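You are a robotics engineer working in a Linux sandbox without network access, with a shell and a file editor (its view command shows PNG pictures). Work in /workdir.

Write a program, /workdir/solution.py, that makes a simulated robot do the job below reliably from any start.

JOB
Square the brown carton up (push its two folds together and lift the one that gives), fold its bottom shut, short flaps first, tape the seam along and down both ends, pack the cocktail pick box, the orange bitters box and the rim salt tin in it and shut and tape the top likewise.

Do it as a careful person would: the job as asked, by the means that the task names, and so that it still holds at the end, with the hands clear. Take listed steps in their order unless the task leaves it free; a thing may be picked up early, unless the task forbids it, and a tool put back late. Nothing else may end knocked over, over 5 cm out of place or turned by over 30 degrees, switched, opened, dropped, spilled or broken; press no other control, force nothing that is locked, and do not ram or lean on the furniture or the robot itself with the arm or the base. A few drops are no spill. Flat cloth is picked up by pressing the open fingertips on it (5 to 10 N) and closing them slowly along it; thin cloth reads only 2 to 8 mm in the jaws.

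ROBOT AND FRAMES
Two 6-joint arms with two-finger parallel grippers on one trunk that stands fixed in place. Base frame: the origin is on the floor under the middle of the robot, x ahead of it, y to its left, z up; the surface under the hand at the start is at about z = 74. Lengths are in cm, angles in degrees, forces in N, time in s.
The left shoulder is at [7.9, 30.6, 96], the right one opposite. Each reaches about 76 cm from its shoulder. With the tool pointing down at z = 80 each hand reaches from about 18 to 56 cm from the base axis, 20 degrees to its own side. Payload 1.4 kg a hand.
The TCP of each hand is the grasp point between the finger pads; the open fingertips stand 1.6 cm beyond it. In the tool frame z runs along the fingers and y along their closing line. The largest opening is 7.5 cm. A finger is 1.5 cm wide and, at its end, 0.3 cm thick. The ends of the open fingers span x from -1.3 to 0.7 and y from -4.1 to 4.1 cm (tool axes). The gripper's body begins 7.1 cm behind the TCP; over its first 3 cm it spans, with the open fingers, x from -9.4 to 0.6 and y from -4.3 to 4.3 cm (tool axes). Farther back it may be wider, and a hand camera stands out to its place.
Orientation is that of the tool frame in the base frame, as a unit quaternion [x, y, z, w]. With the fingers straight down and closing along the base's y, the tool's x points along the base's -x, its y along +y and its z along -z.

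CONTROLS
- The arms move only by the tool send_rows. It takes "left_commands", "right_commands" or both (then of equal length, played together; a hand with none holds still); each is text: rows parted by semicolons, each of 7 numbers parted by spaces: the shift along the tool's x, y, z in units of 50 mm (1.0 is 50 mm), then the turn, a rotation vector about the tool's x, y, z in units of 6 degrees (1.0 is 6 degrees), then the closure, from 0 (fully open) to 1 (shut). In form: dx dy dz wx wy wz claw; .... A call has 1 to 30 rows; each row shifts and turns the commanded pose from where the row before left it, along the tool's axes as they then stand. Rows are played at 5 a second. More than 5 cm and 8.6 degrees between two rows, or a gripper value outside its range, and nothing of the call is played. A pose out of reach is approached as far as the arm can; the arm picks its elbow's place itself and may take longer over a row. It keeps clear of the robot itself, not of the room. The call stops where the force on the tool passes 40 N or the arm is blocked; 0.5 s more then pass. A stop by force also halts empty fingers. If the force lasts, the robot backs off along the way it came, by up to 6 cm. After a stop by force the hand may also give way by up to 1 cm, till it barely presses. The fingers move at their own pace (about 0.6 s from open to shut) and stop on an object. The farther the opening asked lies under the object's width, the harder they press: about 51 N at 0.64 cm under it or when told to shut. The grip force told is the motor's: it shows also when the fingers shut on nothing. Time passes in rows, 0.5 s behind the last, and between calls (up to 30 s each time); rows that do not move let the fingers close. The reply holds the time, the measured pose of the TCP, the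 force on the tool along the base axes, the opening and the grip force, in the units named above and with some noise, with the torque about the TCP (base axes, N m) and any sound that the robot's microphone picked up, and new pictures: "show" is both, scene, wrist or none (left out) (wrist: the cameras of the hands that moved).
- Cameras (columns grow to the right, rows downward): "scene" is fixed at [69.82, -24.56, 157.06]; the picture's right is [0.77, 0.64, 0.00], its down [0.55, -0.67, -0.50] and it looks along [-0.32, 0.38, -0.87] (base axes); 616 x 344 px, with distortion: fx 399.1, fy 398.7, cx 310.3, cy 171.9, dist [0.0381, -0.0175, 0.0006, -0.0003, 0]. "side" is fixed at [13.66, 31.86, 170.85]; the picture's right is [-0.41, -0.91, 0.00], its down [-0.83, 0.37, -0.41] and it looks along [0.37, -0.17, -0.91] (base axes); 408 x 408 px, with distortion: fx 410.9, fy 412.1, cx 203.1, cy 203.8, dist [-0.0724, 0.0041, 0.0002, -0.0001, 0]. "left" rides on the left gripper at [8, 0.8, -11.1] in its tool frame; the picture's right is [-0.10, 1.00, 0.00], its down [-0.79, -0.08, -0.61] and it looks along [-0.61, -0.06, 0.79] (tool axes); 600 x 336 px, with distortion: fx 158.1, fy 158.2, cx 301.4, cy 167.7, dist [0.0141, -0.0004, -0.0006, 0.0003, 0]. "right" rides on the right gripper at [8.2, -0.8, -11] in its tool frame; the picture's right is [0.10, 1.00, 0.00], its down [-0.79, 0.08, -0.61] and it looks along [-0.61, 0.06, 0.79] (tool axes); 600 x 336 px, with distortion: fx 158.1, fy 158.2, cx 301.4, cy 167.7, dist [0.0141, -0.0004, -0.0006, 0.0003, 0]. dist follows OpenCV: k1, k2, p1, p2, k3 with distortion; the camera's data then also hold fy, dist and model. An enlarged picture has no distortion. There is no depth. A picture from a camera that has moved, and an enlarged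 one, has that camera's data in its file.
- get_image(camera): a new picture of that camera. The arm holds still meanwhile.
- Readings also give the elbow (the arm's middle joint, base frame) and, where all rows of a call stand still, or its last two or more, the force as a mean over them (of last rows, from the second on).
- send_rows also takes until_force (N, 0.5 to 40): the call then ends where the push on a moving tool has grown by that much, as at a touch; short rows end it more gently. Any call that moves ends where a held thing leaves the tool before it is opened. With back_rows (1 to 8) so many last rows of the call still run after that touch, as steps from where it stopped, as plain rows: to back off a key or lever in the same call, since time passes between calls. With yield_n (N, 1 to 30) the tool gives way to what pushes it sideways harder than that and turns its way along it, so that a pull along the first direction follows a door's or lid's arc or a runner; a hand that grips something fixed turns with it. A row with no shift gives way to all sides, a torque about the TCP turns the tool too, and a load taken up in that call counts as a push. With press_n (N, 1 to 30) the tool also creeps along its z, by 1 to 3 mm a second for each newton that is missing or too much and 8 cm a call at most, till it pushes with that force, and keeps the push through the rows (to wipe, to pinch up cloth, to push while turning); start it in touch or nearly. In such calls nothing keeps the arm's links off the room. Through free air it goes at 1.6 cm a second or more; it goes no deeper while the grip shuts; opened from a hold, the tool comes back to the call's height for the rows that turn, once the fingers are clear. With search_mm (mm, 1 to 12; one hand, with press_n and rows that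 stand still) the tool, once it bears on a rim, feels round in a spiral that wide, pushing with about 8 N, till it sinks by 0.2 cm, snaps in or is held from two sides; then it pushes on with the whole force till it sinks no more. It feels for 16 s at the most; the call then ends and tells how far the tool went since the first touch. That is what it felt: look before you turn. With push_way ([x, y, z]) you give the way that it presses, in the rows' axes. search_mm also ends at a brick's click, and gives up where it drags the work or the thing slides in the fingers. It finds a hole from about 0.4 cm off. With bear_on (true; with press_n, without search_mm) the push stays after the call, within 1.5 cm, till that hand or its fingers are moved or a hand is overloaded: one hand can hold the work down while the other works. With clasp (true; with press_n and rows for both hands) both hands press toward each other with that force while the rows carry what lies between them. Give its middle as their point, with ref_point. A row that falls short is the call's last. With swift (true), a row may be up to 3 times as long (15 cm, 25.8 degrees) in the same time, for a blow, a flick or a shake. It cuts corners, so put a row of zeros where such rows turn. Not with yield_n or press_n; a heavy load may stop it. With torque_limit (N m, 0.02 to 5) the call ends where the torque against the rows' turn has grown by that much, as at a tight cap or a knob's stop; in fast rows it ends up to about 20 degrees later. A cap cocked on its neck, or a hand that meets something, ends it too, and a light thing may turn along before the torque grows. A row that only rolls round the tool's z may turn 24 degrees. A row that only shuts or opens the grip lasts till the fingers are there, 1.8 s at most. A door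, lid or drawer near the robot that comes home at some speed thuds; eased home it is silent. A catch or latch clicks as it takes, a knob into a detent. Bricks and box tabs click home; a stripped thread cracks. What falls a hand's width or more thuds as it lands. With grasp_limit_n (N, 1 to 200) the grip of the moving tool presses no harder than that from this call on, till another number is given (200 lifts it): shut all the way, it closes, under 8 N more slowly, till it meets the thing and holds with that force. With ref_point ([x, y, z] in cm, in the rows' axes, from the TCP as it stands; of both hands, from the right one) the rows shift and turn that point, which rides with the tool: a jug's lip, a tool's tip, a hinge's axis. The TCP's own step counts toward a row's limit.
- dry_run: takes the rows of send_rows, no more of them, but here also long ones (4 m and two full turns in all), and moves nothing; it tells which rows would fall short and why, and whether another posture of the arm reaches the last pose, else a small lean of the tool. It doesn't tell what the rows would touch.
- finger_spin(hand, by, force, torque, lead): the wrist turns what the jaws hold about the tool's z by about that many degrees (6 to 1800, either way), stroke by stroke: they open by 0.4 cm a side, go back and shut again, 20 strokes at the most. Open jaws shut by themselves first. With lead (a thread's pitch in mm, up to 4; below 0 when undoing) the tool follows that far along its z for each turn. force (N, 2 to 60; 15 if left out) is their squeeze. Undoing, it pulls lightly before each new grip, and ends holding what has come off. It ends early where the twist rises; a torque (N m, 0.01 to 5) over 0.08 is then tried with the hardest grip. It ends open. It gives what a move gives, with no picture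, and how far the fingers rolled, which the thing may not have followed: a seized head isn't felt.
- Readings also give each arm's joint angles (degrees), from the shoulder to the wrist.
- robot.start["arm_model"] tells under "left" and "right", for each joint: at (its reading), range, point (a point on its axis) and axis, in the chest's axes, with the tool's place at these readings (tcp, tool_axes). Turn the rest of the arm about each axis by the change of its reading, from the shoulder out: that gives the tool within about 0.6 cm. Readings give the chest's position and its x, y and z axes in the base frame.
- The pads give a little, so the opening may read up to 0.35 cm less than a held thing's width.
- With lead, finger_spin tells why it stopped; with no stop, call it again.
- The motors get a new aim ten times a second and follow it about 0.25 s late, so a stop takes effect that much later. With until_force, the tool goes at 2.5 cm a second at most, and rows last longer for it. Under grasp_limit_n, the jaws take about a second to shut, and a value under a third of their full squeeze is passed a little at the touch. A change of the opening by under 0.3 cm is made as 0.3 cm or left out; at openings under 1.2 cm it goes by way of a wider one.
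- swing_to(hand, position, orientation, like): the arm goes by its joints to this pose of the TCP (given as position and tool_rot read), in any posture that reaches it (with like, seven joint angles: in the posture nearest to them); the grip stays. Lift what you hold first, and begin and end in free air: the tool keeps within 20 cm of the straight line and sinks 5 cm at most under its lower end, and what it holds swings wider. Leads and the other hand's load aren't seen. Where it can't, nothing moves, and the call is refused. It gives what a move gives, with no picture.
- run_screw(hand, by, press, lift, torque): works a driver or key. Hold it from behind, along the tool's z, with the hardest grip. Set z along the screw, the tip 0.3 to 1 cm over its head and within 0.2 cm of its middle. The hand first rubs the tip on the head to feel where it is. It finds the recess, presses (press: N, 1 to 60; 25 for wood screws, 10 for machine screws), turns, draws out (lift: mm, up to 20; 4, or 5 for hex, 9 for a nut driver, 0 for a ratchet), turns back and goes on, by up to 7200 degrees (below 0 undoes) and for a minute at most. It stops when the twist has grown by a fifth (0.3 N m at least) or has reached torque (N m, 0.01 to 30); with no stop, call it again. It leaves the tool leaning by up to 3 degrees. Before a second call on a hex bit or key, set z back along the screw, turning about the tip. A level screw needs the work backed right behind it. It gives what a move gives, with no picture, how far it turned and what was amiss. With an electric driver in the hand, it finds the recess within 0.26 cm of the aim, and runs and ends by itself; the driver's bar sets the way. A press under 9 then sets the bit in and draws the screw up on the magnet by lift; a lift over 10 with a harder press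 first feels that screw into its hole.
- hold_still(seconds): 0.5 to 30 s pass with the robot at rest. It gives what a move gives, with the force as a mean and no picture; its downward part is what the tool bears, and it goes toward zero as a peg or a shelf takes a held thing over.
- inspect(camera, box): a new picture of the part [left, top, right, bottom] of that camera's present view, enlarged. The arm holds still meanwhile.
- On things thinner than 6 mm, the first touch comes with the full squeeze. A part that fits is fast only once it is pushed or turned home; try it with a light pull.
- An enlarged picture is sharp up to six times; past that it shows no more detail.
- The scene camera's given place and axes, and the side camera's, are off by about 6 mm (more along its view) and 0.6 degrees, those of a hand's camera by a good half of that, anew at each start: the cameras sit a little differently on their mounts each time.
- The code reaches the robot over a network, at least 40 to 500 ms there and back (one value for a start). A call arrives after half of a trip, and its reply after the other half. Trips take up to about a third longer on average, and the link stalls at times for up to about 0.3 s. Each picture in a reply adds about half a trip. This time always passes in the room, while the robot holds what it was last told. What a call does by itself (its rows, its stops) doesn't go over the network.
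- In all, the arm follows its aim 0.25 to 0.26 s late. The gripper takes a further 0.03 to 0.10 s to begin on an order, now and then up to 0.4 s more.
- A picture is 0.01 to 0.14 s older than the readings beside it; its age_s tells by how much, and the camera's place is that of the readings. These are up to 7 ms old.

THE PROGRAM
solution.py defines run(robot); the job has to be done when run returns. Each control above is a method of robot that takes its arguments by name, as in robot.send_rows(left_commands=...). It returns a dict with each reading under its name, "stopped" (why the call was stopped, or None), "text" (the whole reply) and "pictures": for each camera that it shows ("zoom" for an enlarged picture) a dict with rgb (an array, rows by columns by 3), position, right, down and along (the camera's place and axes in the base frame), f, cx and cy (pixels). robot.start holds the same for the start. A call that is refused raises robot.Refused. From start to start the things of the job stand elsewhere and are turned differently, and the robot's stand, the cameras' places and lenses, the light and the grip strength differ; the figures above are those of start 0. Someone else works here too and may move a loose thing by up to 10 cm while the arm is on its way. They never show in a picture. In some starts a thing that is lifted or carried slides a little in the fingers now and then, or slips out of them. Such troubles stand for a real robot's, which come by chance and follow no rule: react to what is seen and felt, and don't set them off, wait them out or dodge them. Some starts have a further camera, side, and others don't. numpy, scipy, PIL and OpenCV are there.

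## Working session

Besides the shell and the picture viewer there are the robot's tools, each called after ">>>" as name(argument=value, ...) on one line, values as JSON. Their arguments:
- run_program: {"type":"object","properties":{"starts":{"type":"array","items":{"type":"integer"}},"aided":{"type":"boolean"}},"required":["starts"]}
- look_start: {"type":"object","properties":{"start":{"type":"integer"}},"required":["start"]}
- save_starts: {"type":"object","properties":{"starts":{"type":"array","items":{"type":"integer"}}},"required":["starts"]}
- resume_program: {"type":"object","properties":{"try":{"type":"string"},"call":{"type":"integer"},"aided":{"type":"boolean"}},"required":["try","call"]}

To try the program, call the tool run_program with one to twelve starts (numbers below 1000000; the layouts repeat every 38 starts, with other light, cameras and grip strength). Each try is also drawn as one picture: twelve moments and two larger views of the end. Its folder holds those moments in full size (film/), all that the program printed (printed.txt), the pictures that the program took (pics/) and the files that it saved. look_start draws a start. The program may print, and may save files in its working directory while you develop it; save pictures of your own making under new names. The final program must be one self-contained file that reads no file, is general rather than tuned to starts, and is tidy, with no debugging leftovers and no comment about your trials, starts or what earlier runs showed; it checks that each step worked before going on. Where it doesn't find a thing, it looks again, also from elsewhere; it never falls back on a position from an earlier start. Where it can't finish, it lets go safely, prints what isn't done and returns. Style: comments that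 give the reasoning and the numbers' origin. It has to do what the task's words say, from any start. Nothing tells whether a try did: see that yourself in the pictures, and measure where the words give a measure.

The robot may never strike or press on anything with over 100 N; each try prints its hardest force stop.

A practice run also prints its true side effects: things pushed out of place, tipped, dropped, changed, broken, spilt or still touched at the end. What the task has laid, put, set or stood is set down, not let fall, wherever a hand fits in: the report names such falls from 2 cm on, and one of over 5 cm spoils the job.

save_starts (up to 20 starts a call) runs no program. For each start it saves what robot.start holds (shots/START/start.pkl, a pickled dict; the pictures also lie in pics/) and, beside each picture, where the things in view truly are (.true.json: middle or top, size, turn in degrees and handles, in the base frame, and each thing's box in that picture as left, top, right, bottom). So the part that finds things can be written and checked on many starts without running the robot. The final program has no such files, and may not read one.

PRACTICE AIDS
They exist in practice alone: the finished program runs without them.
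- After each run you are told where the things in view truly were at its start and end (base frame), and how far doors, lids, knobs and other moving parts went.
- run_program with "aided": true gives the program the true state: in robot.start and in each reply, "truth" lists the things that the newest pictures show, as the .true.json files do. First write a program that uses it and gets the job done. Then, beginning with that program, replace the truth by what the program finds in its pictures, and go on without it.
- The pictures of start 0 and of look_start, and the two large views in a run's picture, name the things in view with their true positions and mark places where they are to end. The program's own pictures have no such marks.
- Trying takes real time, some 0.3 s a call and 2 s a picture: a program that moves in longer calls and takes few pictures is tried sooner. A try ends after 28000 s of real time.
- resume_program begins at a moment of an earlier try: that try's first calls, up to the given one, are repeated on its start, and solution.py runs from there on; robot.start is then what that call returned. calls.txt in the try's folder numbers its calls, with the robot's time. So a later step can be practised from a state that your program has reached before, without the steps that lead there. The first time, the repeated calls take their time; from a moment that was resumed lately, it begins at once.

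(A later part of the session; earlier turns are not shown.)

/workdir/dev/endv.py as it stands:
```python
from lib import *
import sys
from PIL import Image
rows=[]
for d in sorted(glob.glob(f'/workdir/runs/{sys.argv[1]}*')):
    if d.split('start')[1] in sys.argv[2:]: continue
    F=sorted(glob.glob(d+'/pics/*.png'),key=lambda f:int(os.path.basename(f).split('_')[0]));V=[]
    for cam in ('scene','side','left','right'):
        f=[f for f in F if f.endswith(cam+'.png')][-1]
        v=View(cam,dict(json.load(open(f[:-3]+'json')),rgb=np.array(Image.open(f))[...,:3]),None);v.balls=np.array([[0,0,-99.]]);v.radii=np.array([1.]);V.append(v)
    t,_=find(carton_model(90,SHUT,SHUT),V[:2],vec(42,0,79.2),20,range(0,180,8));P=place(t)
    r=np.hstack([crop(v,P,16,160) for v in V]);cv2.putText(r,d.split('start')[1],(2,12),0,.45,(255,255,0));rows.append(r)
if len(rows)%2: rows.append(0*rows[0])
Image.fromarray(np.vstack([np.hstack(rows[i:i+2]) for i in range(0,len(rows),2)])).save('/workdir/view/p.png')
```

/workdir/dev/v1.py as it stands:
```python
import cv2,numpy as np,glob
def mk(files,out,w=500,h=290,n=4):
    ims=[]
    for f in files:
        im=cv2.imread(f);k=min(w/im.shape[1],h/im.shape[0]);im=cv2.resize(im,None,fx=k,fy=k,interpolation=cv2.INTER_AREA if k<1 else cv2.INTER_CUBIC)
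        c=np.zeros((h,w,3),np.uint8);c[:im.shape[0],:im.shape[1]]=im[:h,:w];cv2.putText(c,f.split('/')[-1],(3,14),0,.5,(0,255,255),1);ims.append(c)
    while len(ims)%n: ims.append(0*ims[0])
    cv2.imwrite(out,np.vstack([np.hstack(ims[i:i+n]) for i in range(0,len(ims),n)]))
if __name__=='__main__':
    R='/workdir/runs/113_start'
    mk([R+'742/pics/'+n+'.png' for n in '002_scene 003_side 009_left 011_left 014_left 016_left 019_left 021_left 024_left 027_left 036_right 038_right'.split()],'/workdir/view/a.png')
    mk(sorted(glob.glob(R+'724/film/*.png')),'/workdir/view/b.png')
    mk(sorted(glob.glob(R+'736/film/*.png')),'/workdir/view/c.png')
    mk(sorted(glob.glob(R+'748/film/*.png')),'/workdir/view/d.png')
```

>>> run_program(starts=[799,803,807,811,815,819,823,827,831,835])

```text
start 799: the program ran to its end; ended at 1335 s after 646 calls; force stops 0; side effects: none; picture: runs/115_start799/film.png
truly, at the start (base frame, cm): brown carton middle [35.2, 8.2, 74.2], turned -91.0 degrees; cocktail pick box middle [42.6, 41.6, 76.0], turned -11.0 degrees; brown carton inside top [30.8, 8.3, 81.8], turned -91.0 degrees; orange bitters box middle [44.4, 50.4, 76.9], turned -11.0 degrees; rim salt tin middle [40.8, 32.5, 76.8], turned -11.0 degrees; brown carton front bottom flap middle [26.3, 8.4, 74.2], turned to 0.0 degrees (shut 90.0, open 0.0); brown carton left bottom flap middle [26.8, 11.4, 74.8], turned to 0.0 degrees (shut 90.0, open 0.0); brown carton left wall middle [35.3, 11.2, 74.8], turned to 2.0 degrees (shut 90.0, open 0.0); brown carton back bottom flap middle [26.0, -6.6, 75.1], turned to 0.0 degrees (shut 90.0, open 0.0); brown carton back wall middle [34.9, -6.8, 75.1], turned to 178.0 degrees (shut 90.0, open 0.0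); brown carton left top flap middle [43.8, 11.0, 74.8], turned to 0.0 degrees (shut 90.0, open 0.0); brown carton front top flap middle [44.1, 8.0, 74.2], turned to 0.0 degrees (shut 90.0, open 0.0); gift board middle [42.5, 41.1, 74.4], turned -11.0 degrees; brown carton back top flap middle [43.8, -7.0, 75.1], turned to 0.0 degrees (shut 90.0, open 0.0); red tape gun middle [39.9, -32.6, 77.8], turned 6.0 degrees
truly, at the end (base frame, cm): brown carton middle [41.9, 17.9, 79.2], turned -17.0 degrees; brown carton left top flap middle [33.5, 12.6, 83.9], turned to 90.0 degrees (shut 90.0, open 0.0); brown carton front top flap middle [40.8, 14.2, 84.3], turned to 90.3 degrees (shut 90.0, open 0.0); brown carton left wall middle [29.8, 13.5, 79.2], turned to 87.4 degrees (shut 90.0, open 0.0); brown carton back top flap middle [39.2, 6.6, 84.3], turned to 90.3 degrees (shut 90.0, open 0.0); brown carton right top flap middle [46.5, 8.3, 83.9], turned to 90.3 degrees (shut 90.0, open 0.0); brown carton back wall middle [38.1, 3.0, 79.2], turned to 92.6 degrees (shut 90.0, open 0.0); brown carton right wall middle [50.2, 7.3, 79.2], turned to 87.4 degrees (shut 90.0, open 0.0); red tape gun middle [39.9, -32.9, 77.8], turned 6.0 degrees; gift board middle [42.5, 41.1, 74.4], turned -11.0 degrees; tape gun board middle [40.3, -32.9, 74.4], turned -84.0 degrees
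truly, parts that move: brown carton front bottom flap turns from 90 (shut) to 0 (open) degrees: 0 at the start, -1.7 to 90.4 on the way, 90 at the end; brown carton left bottom flap turns from 90 (shut) to 0 (open) degrees: 0 at the start, 0 to 154.3 on the way, 89.7 at the end; brown carton left wall turns from 90 (shut) to 0 (open) degrees: 2 at the start, 2 to 135 on the way, 87.4 at the end; brown carton back bottom flap turns from 90 (shut) to 0 (open) degrees: 0 at the start, 0 to 90.4 on the way, 90 at the end; brown carton back wall turns from 90 (shut) to 0 (open) degrees: 178 at the start, 45 to 178 on the way, 92.6 at the end; brown carton left top flap turns from 90 (shut) to 0 (open) degrees: 0 at the start, 0 to 122.4 on the way, 90 at the end; brown carton front top flap turns from 90 (shut) to 0 (open) degrees: 0 at the start, -1.2 to 90.8 on the way, 90.3 at the end; brown carton back top flap turns from 90 (shut) to 0 (open) degrees: 0 at the start, -5.1 to 90.3 on the way, 90.3 at the end

start 803: the program ran to its end; ended at 2005 s after 886 calls; force stops 0; side effects: none; picture: runs/115_start803/film.png
truly, at the start (base frame, cm): brown carton middle [35.7, 10.9, 74.2], turned -84.0 degrees; cocktail pick box middle [45.3, 38.0, 76.0], turned -115.0 degrees; brown carton inside top [31.3, 10.4, 81.8], turned -84.0 degrees; orange bitters box middle [53.4, 34.1, 76.9], turned -115.0 degrees; rim salt tin middle [36.9, 42.0, 76.8], turned -115.0 degrees; brown carton back bottom flap middle [28.5, -5.0, 75.1], turned to 0.0 degrees (shut 90.0, open 0.0); brown carton front bottom flap middle [26.9, 9.9, 74.2], turned to 0.1 degrees (shut 90.0, open 0.0); brown carton left bottom flap middle [26.9, 13.0, 74.8], turned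 to 0.0 degrees (shut 90.0, open 0.0); brown carton back wall middle [37.4, -4.0, 75.1], turned to 178.0 degrees (shut 90.0, open 0.0); brown carton right bottom flap middle [29.3, -7.9, 74.4], turned to -0.0 degrees (shut 90.0, open 0.0); brown carton left wall middle [35.4, 13.9, 74.8], turned to 2.0 degrees (shut 90.0, open 0.0); brown carton right wall middle [37.7, -7.0, 74.4], turned to 2.0 degrees (shut 90.0, open 0.0); gift board middle [44.8, 38.2, 74.4], turned -115.0 degrees; brown carton back top flap middle [46.2, -3.0, 75.1], turned to 0.0 degrees (shut 90.0, open 0.0); brown carton front top flap middle [44.5, 11.9, 74.2], turned to 0.1 degrees (shut 90.0, open 0.0); brown carton left top flap middle [43.8, 14.8, 74.8], turned to 0.0 degrees (shut 90.0, open 0.0)
truly, at the end (base frame, cm): brown carton middle [52.5, 9.1, 79.2], turned -46.0 degrees; brown carton left top flap middle [42.5, 8.6, 83.9], turned to 90.0 degrees (shut 90.0, open 0.0); brown carton left wall middle [39.7, 11.3, 79.2], turned to 87.5 degrees (shut 90.0, open 0.0); brown carton back top flap middle [44.6, 0.7, 84.3], turned to 90.2 degrees (shut 90.0, open 0.0); brown carton back wall middle [41.8, -2.0, 79.2], turned to 92.5 degrees (shut 90.0, open 0.0); red tape gun middle [37.8, -26.8, 77.8], turned 9.0 degrees; brown carton front top flap middle [49.7, 6.5, 84.3], turned to 90.3 degrees (shut 90.0, open 0.0); tape gun board middle [38.4, -27.0, 74.4], turned -80.0 degrees; brown carton right top flap middle [51.8, -1.5, 83.9], turned to 90.0 degrees (shut 90.0, open 0.0); brown carton right wall middle [54.5, -4.2, 79.2], turned to 87.5 degrees (shut 90.0, open 0.0); gift board middle [44.8, 38.2, 74.4], turned -115.0 degrees
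truly, parts that move: brown carton back bottom flap turns from 90 (shut) to 0 (open) degrees: 0 at the start, 0 to 90.4 on the way, 90 at the end; brown carton front bottom flap turns from 90 (shut) to 0 (open) degrees: 0.1 at the start, 0.1 to 90.4 on the way, 90 at the end; brown carton left bottom flap turns from 90 (shut) to 0 (open) degrees: 0 at the start, 0 to 155 on the way, 89.7 at the end; brown carton back wall turns from 90 (shut) to 0 (open) degrees: 178 at the start, 45 to 178 on the way, 92.5 at the end; brown carton right bottom flap turns from 90 (shut) to 0 (open) degrees: -0 at the start, -0 to 153.8 on the way, 89.7 at the end; brown carton left wall turns from 90 (shut) to 0 (open) degrees: 2 at the start, 2 to 135 on the way, 87.5 at the end; brown carton right wall turns from 90 (shut) to 0 (open) degrees: 2 at the start, 2 to 135 on the way, 87.5 at the end; brown carton back top flap turns from 90 (shut) to 0 (open) degrees: 0 at the start, -0.5 to 90.3 on the way, 90.2 at the end

start 807: the program ran to its end; ended at 1964 s after 943 calls; force stops 0; side effects: none; picture: runs/115_start807/film.png
truly, at the start (base frame, cm): cocktail pick box middle [48.6, -1.2, 76.0], turned 33.0 degrees; brown carton inside top [23.6, -13.0, 81.8], turned -139.0 degrees; orange bitters box middle [43.7, 6.4, 76.9], turned 33.0 degrees; rim salt tin middle [53.7, -9.0, 76.8], turned 33.0 degrees; brown carton left bottom flap middle [23.1, -8.0, 74.8], turned to 0.0 degrees (shut 90.0, open 0.0); brown carton front bottom flap middle [20.6, -9.7, 74.2], turned to 0.0 degrees (shut 90.0, open 0.0); brown carton left top flap middle [34.4, -20.7, 74.8], turned to 0.0 degrees (shut 90.0, open 0.0); brown carton front top flap middle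 [32.4, -23.0, 74.2], turned to 0.0 degrees (shut 90.0, open 0.0); brown carton left wall middle [28.8, -14.3, 74.8], turned to 2.0 degrees (shut 90.0, open 0.0); brown carton back top flap middle [21.2, -32.9, 75.1], turned to 0.0 degrees (shut 90.0, open 0.0); brown carton back wall middle [15.3, -26.3, 75.1], turned to 178.0 degrees (shut 90.0, open 0.0); gift board middle [48.9, -1.6, 74.4], turned 33.0 degrees; brown carton back bottom flap middle [9.4, -19.6, 75.1], turned to 0.0 degrees (shut 90.0, open 0.0); carton leaflet middle [50.1, -49.7, 87.3], turned -142.0 degrees
truly, at the end (base frame, cm): brown carton middle [45.6, -11.3, 79.2], turned -61.0 degrees; brown carton back top flap middle [35.8, -17.4, 84.3], turned to 90.2 degrees (shut 90.0, open 0.0); brown carton left top flap middle [35.8, -9.2, 83.9], turned to 90.0 degrees (shut 90.0, open 0.0); brown carton right top flap middle [42.2, -21.4, 83.9], turned to 90.0 degrees (shut 90.0, open 0.0); brown carton back wall middle [32.4, -19.3, 79.2], turned to 92.5 degrees (shut 90.0, open 0.0); brown carton front top flap middle [42.2, -13.2, 84.3], turned to 90.3 degrees (shut 90.0, open 0.0); brown carton left wall middle [33.8, -5.9, 79.2], turned to 87.5 degrees (shut 90.0, open 0.0); brown carton right wall middle [44.2, -24.7, 79.2], turned to 87.5 degrees (shut 90.0, open 0.0); carton leaflet middle [50.8, -50.2, 87.3], turned -140.0 degrees; gift board middle [51.5, 1.3, 74.4], turned 43.0 degrees
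truly, parts that move: brown carton left bottom flap turns from 90 (shut) to 0 (open) degrees: 0 at the start, -1.4 to 154 on the way, 89.7 at the end; brown carton front bottom flap turns from 90 (shut) to 0 (open) degrees: 0 at the start, 0 to 90.4 on the way, 90 at the end; brown carton left top flap turns from 90 (shut) to 0 (open) degrees: 0 at the start, 0 to 120.4 on the way, 90 at the end; brown carton front top flap turns from 90 (shut) to 0 (open) degrees: 0 at the start, 0 to 90.4 on the way, 90.3 at the end; brown carton left wall turns from 90 (shut) to 0 (open) degrees: 2 at the start, 2 to 135 on the way, 87.5 at the end; brown carton back top flap turns from 90 (shut) to 0 (open) degrees: 0 at the start, -1 to 90.3 on the way, 90.2 at the end; brown carton back wall turns from 90 (shut) to 0 (open) degrees: 178 at the start, 45 to 178 on the way, 92.5 at the end; brown carton back bottom flap turns from 90 (shut) to 0 (open) degrees: 0 at the start, 0 to 90.4 on the way, 90 at the end

start 811: the program ran to its end; ended at 1699 s after 680 calls; force stops 0; side effects: none; picture: runs/115_start811/film.png
truly, at the start (base frame, cm): brown carton middle [34.8, -2.7, 74.2], turned -90.0 degrees; cocktail pick box middle [41.3, 26.2, 76.0], turned -94.0 degrees; brown carton inside top [30.3, -2.7, 81.8], turned -90.0 degrees; orange bitters box middle [50.3, 25.6, 76.9], turned -94.0 degrees; rim salt tin middle [32.0, 26.8, 76.8], turned -94.0 degrees; gift board middle [40.8, 26.2, 74.4], turned -94.0 degrees; red tape gun middle [37.4, -43.9, 77.8], turned 0.0 degrees; brown carton back wall middle [34.8, -17.7, 75.1], turned to 178.0 degrees (shut 90.0, open 0.0); brown carton back bottom flap middle [25.9, -17.7, 75.1],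 turned to 0.0 degrees (shut 90.0, open 0.0); tape gun board middle [37.8, -44.2, 74.4], turned -90.0 degrees; brown carton back top flap middle [43.7, -17.7, 75.1], turned to 0.0 degrees (shut 90.0, open 0.0); brown carton left wall middle [34.8, 0.3, 74.8], turned to 2.0 degrees (shut 90.0, open 0.0); brown carton left bottom flap middle [26.3, 0.3, 74.8], turned to 0.0 degrees (shut 90.0, open 0.0); brown carton left top flap middle [43.3, 0.3, 74.8], turned to 0.0 degrees (shut 90.0, open 0.0); brown carton front bottom flap middle [25.9, -2.7, 74.2], turned to 0.0 degrees (shut 90.0, open 0.0); brown carton front top flap middle [43.7, -2.7, 74.2], turned to 0.0 degrees (shut 90.0, open 0.0)
truly, at the end (base frame, cm): brown carton middle [49.6, 2.1, 79.2], turned -43.0 degrees; brown carton left top flap middle [39.3, 1.0, 83.9], turned to 90.0 degrees (shut 90.0, open 0.0); brown carton left wall middle [36.5, 3.6, 79.2], turned to 89.9 degrees (shut 90.0, open 0.0); brown carton back top flap middle [41.8, -6.5, 84.3], turned to 90.2 degrees (shut 90.0, open 0.0); brown carton front top flap middle [47.0, -0.8, 84.3], turned to 90.3 degrees (shut 90.0, open 0.0); brown carton back wall middle [39.2, -9.3, 79.2], turned to 90.1 degrees (shut 90.0, open 0.0); brown carton right top flap middle [49.5, -8.2, 83.9], turned to 90.0 degrees (shut 90.0, open 0.0); gift board middle [40.8, 26.2, 74.4], turned -94.0 degrees; brown carton right wall middle [52.3, -10.8, 79.2], turned to 89.9 degrees (shut 90.0, open 0.0); red tape gun middle [38.0, -43.7, 77.8], turned 1.0 degrees; tape gun board middle [37.8, -44.2, 74.4], turned -90.0 degrees
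truly, parts that move: brown carton back wall turns from 90 (shut) to 0 (open) degrees: 178 at the start, 45 to 178 on the way, 90.1 at the end; brown carton back bottom flap turns from 90 (shut) to 0 (open) degrees: 0 at the start, 0 to 90.5 on the way, 90 at the end; brown carton back top flap turns from 90 (shut) to 0 (open) degrees: 0 at the start, -2.6 to 90.3 on the way, 90.2 at the end; brown carton left wall turns from 90 (shut) to 0 (open) degrees: 2 at the start, 2 to 135 on the way, 89.9 at the end; brown carton left bottom flap turns from 90 (shut) to 0 (open) degrees: 0 at the start, 0 to 154.4 on the way, 89.8 at the end; brown carton left top flap turns from 90 (shut) to 0 (open) degrees: 0 at the start, 0 to 124 on the way, 90 at the end; brown carton front bottom flap turns from 90 (shut) to 0 (open) degrees: 0 at the start, 0 to 90.5 on the way, 90 at the end; brown carton front top flap turns from 90 (shut) to 0 (open) degrees: 0 at the start, -1.3 to 90.3 on the way, 90.3 at the end

start 815: the program ran to its end; ended at 1656 s after 670 calls; force stops 0; side effects: none; picture: runs/115_start815/film.png
truly, at the start (base frame, cm): brown carton middle [27.7, 2.5, 74.2], turned -70.0 degrees; cocktail pick box middle [42.8, 29.4, 76.0], turned 69.0 degrees; brown carton inside top [23.5, 0.9, 81.8], turned -70.0 degrees; orange bitters box middle [34.4, 32.6, 76.9], turned 69.0 degrees; rim salt tin middle [51.5, 26.1, 76.8], turned 69.0 degrees; brown carton left wall middle [26.6, 5.3, 74.8], turned to 2.0 degrees (shut 90.0, open 0.0); brown carton left bottom flap middle [18.6, 2.3, 74.8], turned to 0.0 degrees (shut 90.0, open 0.0); brown carton front bottom flap middle [19.3, -0.6, 74.2], turned to 0.0 degrees (shut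 90.0, open 0.0); brown carton back wall middle [32.9, -11.6, 75.1], turned to 178.0 degrees (shut 90.0, open 0.0); brown carton left top flap middle [34.6, 8.3, 74.8], turned to 0.0 degrees (shut 90.0, open 0.0); brown carton front top flap middle [36.0, 5.6, 74.2], turned to 0.0 degrees (shut 90.0, open 0.0); brown carton back bottom flap middle [24.6, -14.7, 75.1], turned to 0.0 degrees (shut 90.0, open 0.0); gift board middle [43.3, 29.2, 74.4], turned 69.0 degrees; brown carton back top flap middle [41.2, -8.5, 75.1], turned to 0.0 degrees (shut 90.0, open 0.0); carton leaflet middle [62.8, -10.0, 87.3], turned -108.0 degrees
truly, at the end (base frame, cm): brown carton middle [43.1, -7.5, 79.2], turned -69.0 degrees; brown carton back top flap middle [32.6, -12.3, 84.3], turned to 90.3 degrees (shut 90.0, open 0.0); brown carton right top flap middle [38.4, -17.1, 83.9], turned to 90.0 degrees (shut 90.0, open 0.0); brown carton back wall middle [29.0, -13.7, 79.2], turned to 92.5 degrees (shut 90.0, open 0.0); brown carton left top flap middle [33.7, -4.2, 83.9], turned to 90.0 degrees (shut 90.0, open 0.0); brown carton front top flap middle [39.5, -8.9, 84.3], turned to 90.3 degrees (shut 90.0, open 0.0); brown carton right wall middle [40.0, -20.6, 79.2], turned to 87.5 degrees (shut 90.0, open 0.0); brown carton left wall middle [32.2, -0.7, 79.2], turned to 87.5 degrees (shut 90.0, open 0.0); red tape gun middle [34.0, -43.2, 77.8], turned 2.0 degrees; tape gun board middle [34.3, -43.4, 74.4], turned -89.0 degrees; gift board middle [43.3, 29.2, 74.4], turned 69.0 degrees; carton leaflet middle [62.8, -10.0, 87.3], turned -108.0 degrees
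truly, parts that move: brown carton left wall turns from 90 (shut) to 0 (open) degrees: 2 at the start, 2 to 135 on the way, 87.5 at the end; brown carton left bottom flap turns from 90 (shut) to 0 (open) degrees: 0 at the start, 0 to 152.7 on the way, 89.7 at the end; brown carton front bottom flap turns from 90 (shut) to 0 (open) degrees: 0 at the start, -1.5 to 90.4 on the way, 90 at the end; brown carton back wall turns from 90 (shut) to 0 (open) degrees: 178 at the start, 45 to 178 on the way, 92.5 at the end; brown carton left top flap turns from 90 (shut) to 0 (open) degrees: 0 at the start, 0 to 122 on the way, 90 at the end; brown carton front top flap turns from 90 (shut) to 0 (open) degrees: 0 at the start, -0.6 to 90.4 on the way, 90.3 at the end; brown carton back bottom flap turns from 90 (shut) to 0 (open) degrees: 0 at the start, 0 to 90.4 on the way, 90 at the end; brown carton back top flap turns from 90 (shut) to 0 (open) degrees: 0 at the start, -2.1 to 90.3 on the way, 90.3 at the end

start 819: the program ran to its end; ended at 1578 s after 659 calls; force stops 0; side effects: none; picture: runs/115_start819/film.png
truly, at the start (base frame, cm): brown carton middle [34.8, 12.3, 74.2], turned -90.0 degrees; cocktail pick box middle [43.9, 40.0, 76.0], turned -80.0 degrees; brown carton inside top [30.3, 12.3, 81.8], turned -90.0 degrees; orange bitters box middle [52.8, 41.5, 76.9], turned -80.0 degrees; rim salt tin middle [34.7, 38.4, 76.8], turned -80.0 degrees; brown carton back bottom flap middle [25.9, -2.7, 75.1], turned to 0.0 degrees (shut 90.0, open 0.0); brown carton right bottom flap middle [26.3, -5.7, 74.4], turned to -0.0 degrees (shut 90.0, open 0.0); brown carton back wall middle [34.8, -2.7, 75.1], turned to 178.0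 degrees (shut 90.0, open 0.0); brown carton right wall middle [34.8, -5.7, 74.4], turned to 2.0 degrees (shut 90.0, open 0.0); brown carton front bottom flap middle [25.9, 12.3, 74.2], turned to 0.0 degrees (shut 90.0, open 0.0); brown carton left bottom flap middle [26.3, 15.3, 74.8], turned to 0.0 degrees (shut 90.0, open 0.0); brown carton left wall middle [34.8, 15.3, 74.8], turned to 2.0 degrees (shut 90.0, open 0.0); brown carton back top flap middle [43.7, -2.7, 75.1], turned to 0.0 degrees (shut 90.0, open 0.0); brown carton right top flap middle [43.3, -5.7, 74.4], turned to -0.0 degrees (shut 90.0, open 0.0); brown carton front top flap middle [43.7, 12.3, 74.2], turned to 0.0 degrees (shut 90.0, open 0.0); brown carton left top flap middle [43.3, 15.3, 74.8], turned to 0.0 degrees (shut 90.0, open 0.0)
truly, at the end (base frame, cm): brown carton middle [43.8, 15.9, 79.2], turned -22.0 degrees; brown carton left top flap middle [35.0, 11.4, 83.9], turned to 90.0 degrees (shut 90.0, open 0.0); brown carton left wall middle [31.4, 12.6, 79.2], turned to 87.4 degrees (shut 90.0, open 0.0); brown carton front top flap middle [42.4, 12.4, 84.3], turned to 90.3 degrees (shut 90.0, open 0.0); brown carton back top flap middle [40.2, 5.0, 84.3], turned to 90.2 degrees (shut 90.0, open 0.0); brown carton right top flap middle [47.6, 6.0, 83.9], turned to 90.0 degrees (shut 90.0, open 0.0); brown carton back wall middle [38.7, 1.4, 79.2], turned to 92.6 degrees (shut 90.0, open 0.0); red tape gun middle [37.4, -28.9, 77.8], turned 0.0 degrees; tape gun board middle [37.8, -29.2, 74.4], turned -90.0 degrees; brown carton right wall middle [51.2, 4.7, 79.2], turned to 87.4 degrees (shut 90.0, open 0.0); gift board middle [43.4, 39.9, 74.4], turned -80.0 degrees
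truly, parts that move: brown carton back bottom flap turns from 90 (shut) to 0 (open) degrees: 0 at the start, 0 to 90.4 on the way, 90 at the end; brown carton right bottom flap turns from 90 (shut) to 0 (open) degrees: -0 at the start, -0 to 151.9 on the way, 89.7 at the end; brown carton back wall turns from 90 (shut) to 0 (open) degrees: 178 at the start, 45 to 178 on the way, 92.6 at the end; brown carton right wall turns from 90 (shut) to 0 (open) degrees: 2 at the start, 2 to 135 on the way, 87.4 at the end; brown carton front bottom flap turns from 90 (shut) to 0 (open) degrees: 0 at the start, 0 to 90.4 on the way, 90 at the end; brown carton left bottom flap turns from 90 (shut) to 0 (open) degrees: 0 at the start, 0 to 154.9 on the way, 89.7 at the end; brown carton left wall turns from 90 (shut) to 0 (open) degrees: 2 at the start, 2 to 135 on the way, 87.4 at the end; brown carton back top flap turns from 90 (shut) to 0 (open) degrees: 0 at the start, -0.8 to 90.3 on the way, 90.2 at the end

start 823: the program ran to its end; ended at 1621 s after 696 calls; force stops 0; side effects: none; picture: runs/115_start823/film.png
truly, at the start (base frame, cm): brown carton middle [41.5, 9.4, 74.2], turned -56.0 degrees; cocktail pick box middle [57.3, 36.7, 76.0], turned 117.0 degrees; brown carton inside top [37.8, 6.9, 81.8], turned -56.0 degrees; orange bitters box middle [49.3, 32.5, 76.9], turned 117.0 degrees; rim salt tin middle [65.5, 41.0, 76.8], turned 117.0 degrees; brown carton left bottom flap middle [32.8, 7.1, 74.8], turned to 0.0 degrees (shut 90.0, open 0.0); brown carton front bottom flap middle [34.2, 4.4, 74.2], turned to 0.0 degrees (shut 90.0, open 0.0); brown carton back bottom flap middle [42.6, -8.0, 75.1], turned to 0.0 degrees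 (shut 90.0, open 0.0); brown carton left wall middle [39.8, 11.9, 74.8], turned to 2.0 degrees (shut 90.0, open 0.0); brown carton right bottom flap middle [44.6, -10.3, 74.4], turned to -0.0 degrees (shut 90.0, open 0.0); brown carton back wall middle [49.9, -3.0, 75.1], turned to 178.0 degrees (shut 90.0, open 0.0); brown carton left top flap middle [46.9, 16.6, 74.8], turned to 0.0 degrees (shut 90.0, open 0.0); brown carton front top flap middle [48.9, 14.3, 74.2], turned to 0.0 degrees (shut 90.0, open 0.0); brown carton back top flap middle [57.3, 1.9, 75.1], turned to 0.0 degrees (shut 90.0, open 0.0); gift board middle [57.7, 36.9, 74.4], turned 117.0 degrees; red tape gun middle [47.4, -31.3, 77.8], turned 0.0 degrees
truly, at the end (base frame, cm): brown carton middle [38.4, 4.7, 79.2], turned 162.0 degrees; brown carton right top flap middle [34.4, 13.9, 83.9], turned to 90.0 degrees (shut 90.0, open 0.0); brown carton back top flap middle [42.3, 15.6, 84.3], turned to 90.3 degrees (shut 90.0, open 0.0); brown carton right wall middle [30.8, 15.2, 79.2], turned to 91.8 degrees (shut 90.0, open 0.0); brown carton front top flap middle [39.5, 8.4, 84.3], turned to 90.2 degrees (shut 90.0, open 0.0); brown carton back wall middle [43.5, 19.2, 79.2], turned to 88.2 degrees (shut 90.0, open 0.0); brown carton left top flap middle [47.5, 10.0, 83.9], turned to 90.0 degrees (shut 90.0, open 0.0); red tape gun middle [47.2, -31.5, 77.8], turned -1.0 degrees
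truly, parts that move: brown carton left bottom flap turns from 90 (shut) to 0 (open) degrees: 0 at the start, 0 to 154.1 on the way, 89.7 at the end; brown carton front bottom flap turns from 90 (shut) to 0 (open) degrees: 0 at the start, -4.9 to 90.4 on the way, 90 at the end; brown carton back bottom flap turns from 90 (shut) to 0 (open) degrees: 0 at the start, 0 to 90.4 on the way, 90.1 at the end; brown carton left wall turns from 90 (shut) to 0 (open) degrees: 2 at the start, 2 to 135 on the way, 91.8 at the end; brown carton right bottom flap turns from 90 (shut) to 0 (open) degrees: -0 at the start, -0 to 154.4 on the way, 89.8 at the end; brown carton back wall turns from 90 (shut) to 0 (open) degrees: 178 at the start, 45 to 178 on the way, 88.2 at the end; brown carton left top flap turns from 90 (shut) to 0 (open) degrees: 0 at the start, 0 to 146.5 on the way, 90 at the end; brown carton front top flap turns from 90 (shut) to 0 (open) degrees: 0 at the start, -0.7 to 90.3 on the way, 90.2 at the end

start 827: the program ran to its end; ended at 1633 s after 722 calls; force stops 0; side effects: none; picture: runs/115_start827/film.png
truly, at the start (base frame, cm): brown carton middle [31.3, 6.4, 74.2], turned -94.0 degrees; cocktail pick box middle [49.5, 35.2, 76.0], turned -144.0 degrees; brown carton inside top [26.9, 6.7, 81.8], turned -94.0 degrees; orange bitters box middle [54.8, 27.9, 76.9], turned -144.0 degrees; rim salt tin middle [44.1, 42.7, 76.8], turned -144.0 degrees; brown carton left wall middle [31.5, 9.4, 74.8], turned to 2.0 degrees (shut 90.0, open 0.0); brown carton front bottom flap middle [22.5, 7.1, 74.2], turned to 0.0 degrees (shut 90.0, open 0.0); brown carton left bottom flap middle [23.1, 10.0, 74.8], turned to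 0.0 degrees (shut 90.0, open 0.0); brown carton back wall middle [30.2, -8.5, 75.1], turned to 178.0 degrees (shut 90.0, open 0.0); brown carton back bottom flap middle [21.3, -7.9, 75.1], turned to 0.0 degrees (shut 90.0, open 0.0); brown carton right wall middle [30.0, -11.6, 74.4], turned to 2.0 degrees (shut 90.0, open 0.0); brown carton front top flap middle [40.2, 5.7, 74.2], turned to 0.0 degrees (shut 90.0, open 0.0); brown carton left top flap middle [40.0, 8.8, 74.8], turned to 0.0 degrees (shut 90.0, open 0.0); brown carton back top flap middle [39.1, -9.2, 75.1], turned to 0.0 degrees (shut 90.0, open 0.0); brown carton right top flap middle [38.4, -12.2, 74.4], turned to -0.0 degrees (shut 90.0, open 0.0); gift board middle [49.2, 35.6, 74.4], turned -144.0 degrees
truly, at the end (base frame, cm): brown carton middle [47.2, 4.4, 79.2], turned -49.0 degrees; brown carton back top flap middle [38.9, -3.7, 84.3], turned to 90.2 degrees (shut 90.0, open 0.0); brown carton left top flap middle [37.2, 4.3, 83.9], turned to 90.0 degrees (shut 90.0, open 0.0); brown carton back wall middle [36.1, -6.2, 79.2], turned to 92.5 degrees (shut 90.0, open 0.0); brown carton left wall middle [34.6, 7.1, 79.2], turned to 87.5 degrees (shut 90.0, open 0.0); brown carton right top flap middle [46.0, -6.2, 83.9], turned to 90.1 degrees (shut 90.0, open 0.0); brown carton front top flap middle [44.3, 1.8, 84.3], turned to 90.3 degrees (shut 90.0, open 0.0); brown carton right wall middle [48.7, -9.0, 79.2], turned to 87.5 degrees (shut 90.0, open 0.0); red tape gun middle [39.3, -35.5, 77.8], turned 17.0 degrees; tape gun board middle [39.6, -35.7, 74.4], turned -74.0 degrees
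truly, parts that move: brown carton left wall turns from 90 (shut) to 0 (open) degrees: 2 at the start, 2 to 135 on the way, 87.5 at the end; brown carton front bottom flap turns from 90 (shut) to 0 (open) degrees: 0 at the start, 0 to 90.4 on the way, 90 at the end; brown carton left bottom flap turns from 90 (shut) to 0 (open) degrees: 0 at the start, 0 to 153.4 on the way, 89.7 at the end; brown carton back wall turns from 90 (shut) to 0 (open) degrees: 178 at the start, 45 to 178 on the way, 92.5 at the end; brown carton back bottom flap turns from 90 (shut) to 0 (open) degrees: 0 at the start, 0 to 90.4 on the way, 90 at the end; brown carton right wall turns from 90 (shut) to 0 (open) degrees: 2 at the start, 2 to 135 on the way, 87.5 at the end; brown carton front top flap turns from 90 (shut) to 0 (open) degrees: 0 at the start, -0.3 to 90.4 on the way, 90.3 at the end; brown carton left top flap turns from 90 (shut) to 0 (open) degrees: 0 at the start, 0 to 118.9 on the way, 90 at the end

start 831: the program ran to its end; ended at 1153 s after 445 calls; force stops 0; side effects: none; picture: runs/115_start831/film.png
truly, at the start (base frame, cm): cocktail pick box middle [46.8, 40.7, 76.0], turned 95.0 degrees; brown carton inside top [35.3, 17.3, 81.8], turned -90.0 degrees; orange bitters box middle [37.9, 40.0, 76.9], turned 95.0 degrees; rim salt tin middle [56.1, 41.5, 76.8], turned 95.0 degrees; brown carton back bottom flap middle [30.9, 2.3, 75.1], turned to 0.0 degrees (shut 90.0, open 0.0); brown carton right bottom flap middle [31.3, -0.7, 74.4], turned to -0.0 degrees (shut 90.0, open 0.0); brown carton back wall middle [39.8, 2.3, 75.1], turned to 178.0 degrees (shut 90.0, open 0.0); brown carton right wall middle [39.8, -0.7,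 74.4], turned to 2.0 degrees (shut 90.0, open 0.0); brown carton front bottom flap middle [30.9, 17.3, 74.2], turned to 0.0 degrees (shut 90.0, open 0.0); brown carton left bottom flap middle [31.3, 20.3, 74.8], turned to 0.0 degrees (shut 90.0, open 0.0); brown carton back top flap middle [48.7, 2.3, 75.1], turned to 0.0 degrees (shut 90.0, open 0.0); brown carton right top flap middle [48.3, -0.7, 74.4], turned to -0.0 degrees (shut 90.0, open 0.0); brown carton left wall middle [39.8, 20.3, 74.8], turned to 2.0 degrees (shut 90.0, open 0.0); brown carton front top flap middle [48.7, 17.3, 74.2], turned to 0.0 degrees (shut 90.0, open 0.0); brown carton left top flap middle [48.3, 20.3, 74.8], turned to 0.0 degrees (shut 90.0, open 0.0); red tape gun middle [42.3, -23.9, 77.8], turned 0.0 degrees
truly, at the end (base frame, cm): brown carton middle [53.2, 11.2, 79.2], turned -91.0 degrees; cocktail pick box middle [55.2, 31.4, 75.7], turned 174.0 degrees; brown carton inside top [45.5, 11.3, 74.8], turned -91.0 degrees; orange bitters box middle [37.8, 40.0, 76.9], turned 95.0 degrees; rim salt tin middle [56.1, 41.5, 76.8], turned 95.0 degrees; brown carton back top flap middle [37.8, 10.8, 88.1], turned to 0.0 degrees (shut 90.0, open 0.0); brown carton left top flap middle [45.6, 21.7, 87.7], turned to 0.0 degrees (shut 90.0, open 0.0); brown carton back wall middle [37.8, 10.8, 79.2], turned to 92.6 degrees (shut 90.0, open 0.0); brown carton right top flap middle [45.4, 0.3, 87.7], turned to 0.0 degrees (shut 90.0, open 0.0); brown carton left wall middle [45.6, 21.7, 79.2], turned to 87.4 degrees (shut 90.0, open 0.0); brown carton front top flap middle [53.1, 11.2, 88.1], turned to 1.2 degrees (shut 90.0, open 0.0); brown carton back bottom flap middle [41.6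, 10.7, 74.2], turned to 90.2 degrees (shut 90.0, open 0.0); brown carton left bottom flap middle [45.7, 17.9, 74.6], turned to 89.9 degrees (shut 90.0, open 0.0); brown carton right wall middle [45.3, 0.3, 79.2], turned to 87.4 degrees (shut 90.0, open 0.0); red tape gun middle [42.4, -23.7, 77.8], turned -50.0 degrees; tape gun board middle [42.8, -24.2, 74.4], turned -90.0 degrees
truly, parts that move: brown carton back bottom flap turns from 90 (shut) to 0 (open) degrees: 0 at the start, 0 to 90.4 on the way, 90.2 at the end; brown carton right bottom flap turns from 90 (shut) to 0 (open) degrees: -0 at the start, -0 to 151.2 on the way, 89.9 at the end; brown carton back wall turns from 90 (shut) to 0 (open) degrees: 178 at the start, 45 to 178 on the way, 92.6 at the end; brown carton right wall turns from 90 (shut) to 0 (open) degrees: 2 at the start, 2 to 135 on the way, 87.4 at the end; brown carton front bottom flap turns from 90 (shut) to 0 (open) degrees: 0 at the start, 0 to 90.4 on the way, 90.2 at the end; brown carton left bottom flap turns from 90 (shut) to 0 (open) degrees: 0 at the start, 0 to 152.4 on the way, 89.9 at the end; brown carton back top flap turns from 90 (shut) to 0 (open) degrees: 0 at the start, -4.2 to 6.1 on the way, 0 at the end; brown carton right top flap turns from 90 (shut) to 0 (open) degrees: -0 at the start, -0 to -0 on the way, 0 at the end
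Stopped: the hands cannot get at the cocktail pick box. Not done: pack the cocktail pick box; pack the orange bitters box; pack the rim salt tin; fold its top shut; tape the top; put the tape gun back

start 835: the program ran to its end; ended at 1834 s after 730 calls; force stops 1, the hardest at 40 N; side effects: none; picture: runs/115_start835/film.png
truly, at the start (base frame, cm): brown carton middle [40.3, 11.5, 74.2], turned -85.0 degrees; cocktail pick box middle [54.3, 41.6, 76.0], turned -30.0 degrees; brown carton inside top [35.8, 11.1, 81.8], turned -85.0 degrees; orange bitters box middle [58.8, 49.4, 76.9], turned -30.0 degrees; rim salt tin middle [49.6, 33.6, 76.8], turned -30.0 degrees; brown carton back bottom flap middle [32.7, -4.2, 75.1], turned to 0.0 degrees (shut 90.0, open 0.0); brown carton right bottom flap middle [33.3, -7.2, 74.4], turned to -0.0 degrees (shut 90.0, open 0.0); brown carton front bottom flap middle [31.4, 10.7, 74.2], turned to 0.0 degrees (shut 90.0, open 0.0); brown carton back wall middle [41.5, -3.5, 75.1], turned to 178.0 degrees (shut 90.0, open 0.0); brown carton left bottom flap middle [31.5, 13.8, 74.8], turned to 0.0 degrees (shut 90.0, open 0.0); brown carton right wall middle [41.8, -6.5, 74.4], turned to 2.0 degrees (shut 90.0, open 0.0); brown carton left wall middle [40.0, 14.5, 74.8], turned to 2.0 degrees (shut 90.0, open 0.0); brown carton back top flap middle [50.4, -2.7, 75.1], turned to 0.0 degrees (shut 90.0, open 0.0); brown carton right top flap middle [50.3, -5.7, 74.4], turned to -0.0 degrees (shut 90.0, open 0.0); brown carton front top flap middle [49.1, 12.2, 74.2], turned to 0.0 degrees (shut 90.0, open 0.0); brown carton left top flap middle [48.5, 15.2, 74.8], turned to 0.0 degrees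 (shut 90.0, open 0.0)
truly, at the end (base frame, cm): brown carton middle [49.8, 18.2, 79.2], turned -16.0 degrees; brown carton left top flap middle [41.4, 12.7, 83.9], turned to 90.0 degrees (shut 90.0, open 0.0); brown carton left wall middle [37.7, 13.6, 79.2], turned to 87.5 degrees (shut 90.0, open 0.0); brown carton front top flap middle [48.7, 14.5, 84.3], turned to 90.4 degrees (shut 90.0, open 0.0); brown carton back top flap middle [47.3, 6.9, 84.3], turned to 90.2 degrees (shut 90.0, open 0.0); brown carton back wall middle [46.3, 3.2, 79.2], turned to 92.5 degrees (shut 90.0, open 0.0); brown carton right top flap middle [54.6, 8.7, 83.9], turned to 90.3 degrees (shut 90.0, open 0.0); red tape gun middle [43.5, -30.9, 77.8], turned -14.0 degrees; tape gun board middle [43.8, -31.2, 74.4], turned -105.0 degrees; brown carton right wall middle [58.3, 7.8, 79.2], turned to 87.5 degrees (shut 90.0, open 0.0); gift board middle [54.0, 41.2, 74.4], turned -30.0 degrees
truly, parts that move: brown carton back bottom flap turns from 90 (shut) to 0 (open) degrees: 0 at the start, 0 to 90.4 on the way, 90 at the end; brown carton right bottom flap turns from 90 (shut) to 0 (open) degrees: -0 at the start, -0 to 153.3 on the way, 89.7 at the end; brown carton front bottom flap turns from 90 (shut) to 0 (open) degrees: 0 at the start, 0 to 90.4 on the way, 90 at the end; brown carton back wall turns from 90 (shut) to 0 (open) degrees: 178 at the start, 45 to 178 on the way, 92.5 at the end; brown carton left bottom flap turns from 90 (shut) to 0 (open) degrees: 0 at the start, 0 to 154.3 on the way, 89.7 at the end; brown carton right wall turns from 90 (shut) to 0 (open) degrees: 2 at the start, 2 to 135 on the way, 87.5 at the end; brown carton left wall turns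 from 90 (shut) to 0 (open) degrees: 2 at the start, 2 to 135 on the way, 87.5 at the end; brown carton back top flap turns from 90 (shut) to 0 (open) degrees: 0 at the start, -1.1 to 90.3 on the way, 90.2 at the end
```

```bash
cd /workdir/dev; timeout 40 python3 endv.py 115; python3 - <<'E'
from v1 import *
mk(sorted(glob.glob('/workdir/runs/115_start831/film/*.png'))[6:]+sorted(glob.glob('/workdir/runs/115_start831/pics/*_scene.png'))[-11:-1],'/workdir/view/a.png')
E
cmp ../solution.py solution_114.py && cmp ../solution.py ../runs/115_start799/solution.py && echo same; grep -nE "open\(|pickle|truth|print\(" ../solution.py
```

```text
same
2102:def footprint(bench, name, poses):
2111:    on_board = footprint(bench, name, t)[2] < .1
2285:    foot, radii, off_boards = footprint(bench, name, poses)
2724:            print(f"Stopped: {mishap}. Not done: " + "; ".join(what for what, _ in JOB[done:]))
```

View /workdir/view/p.png

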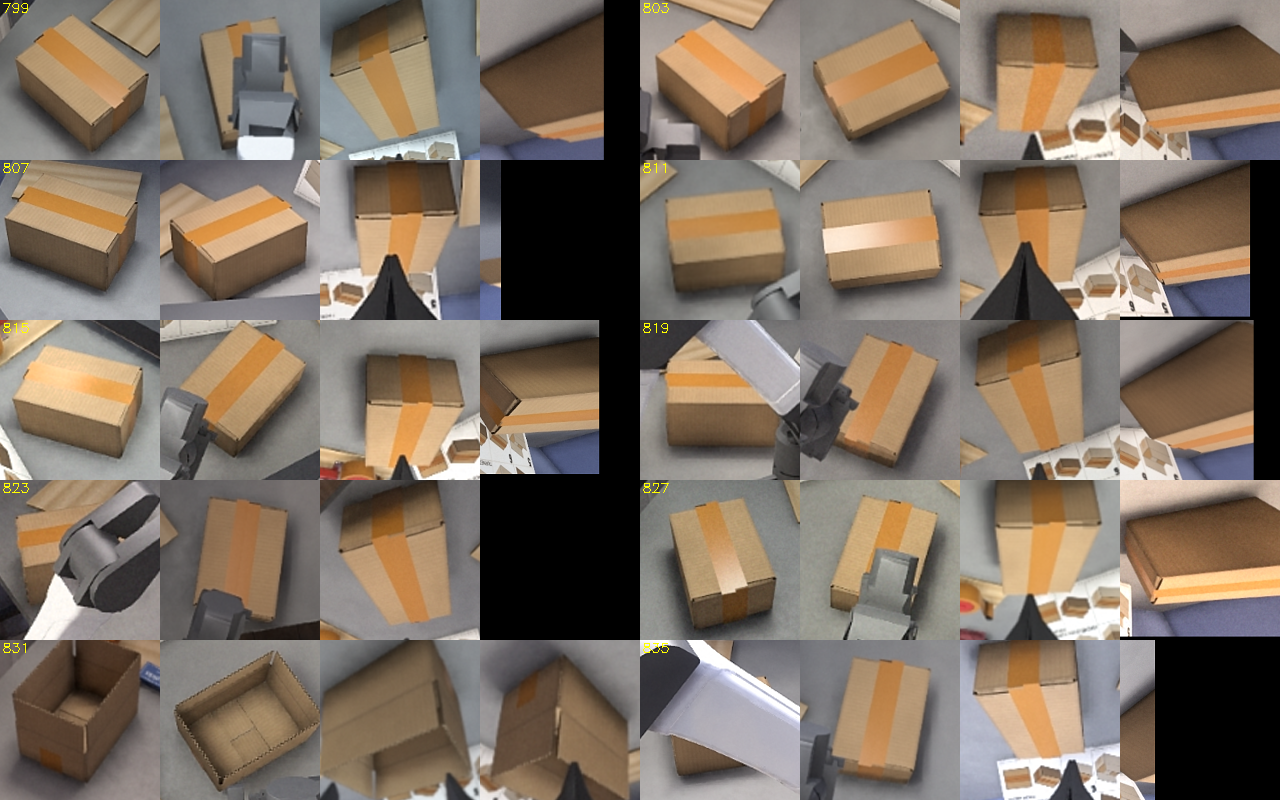

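View /workdir/view/a.png

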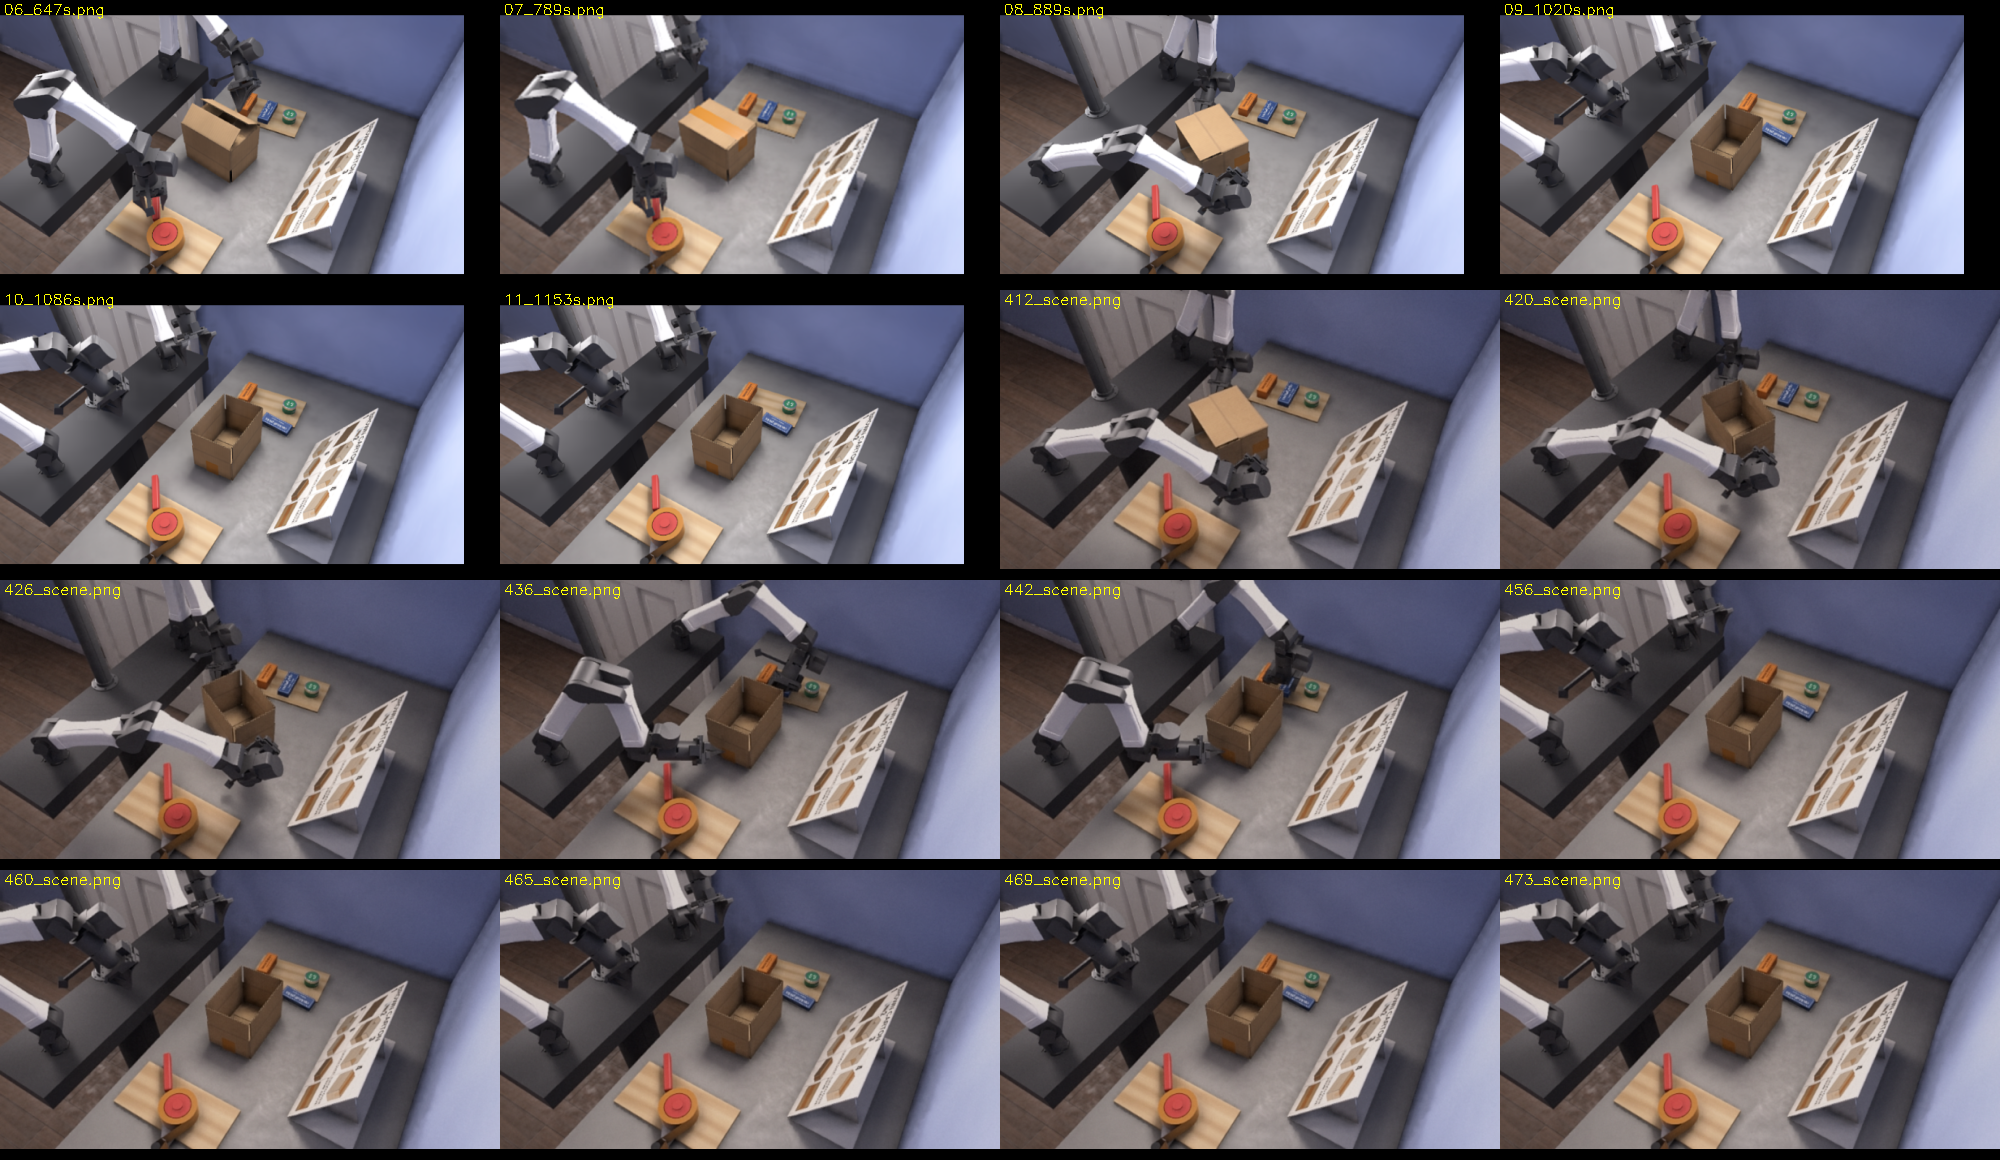

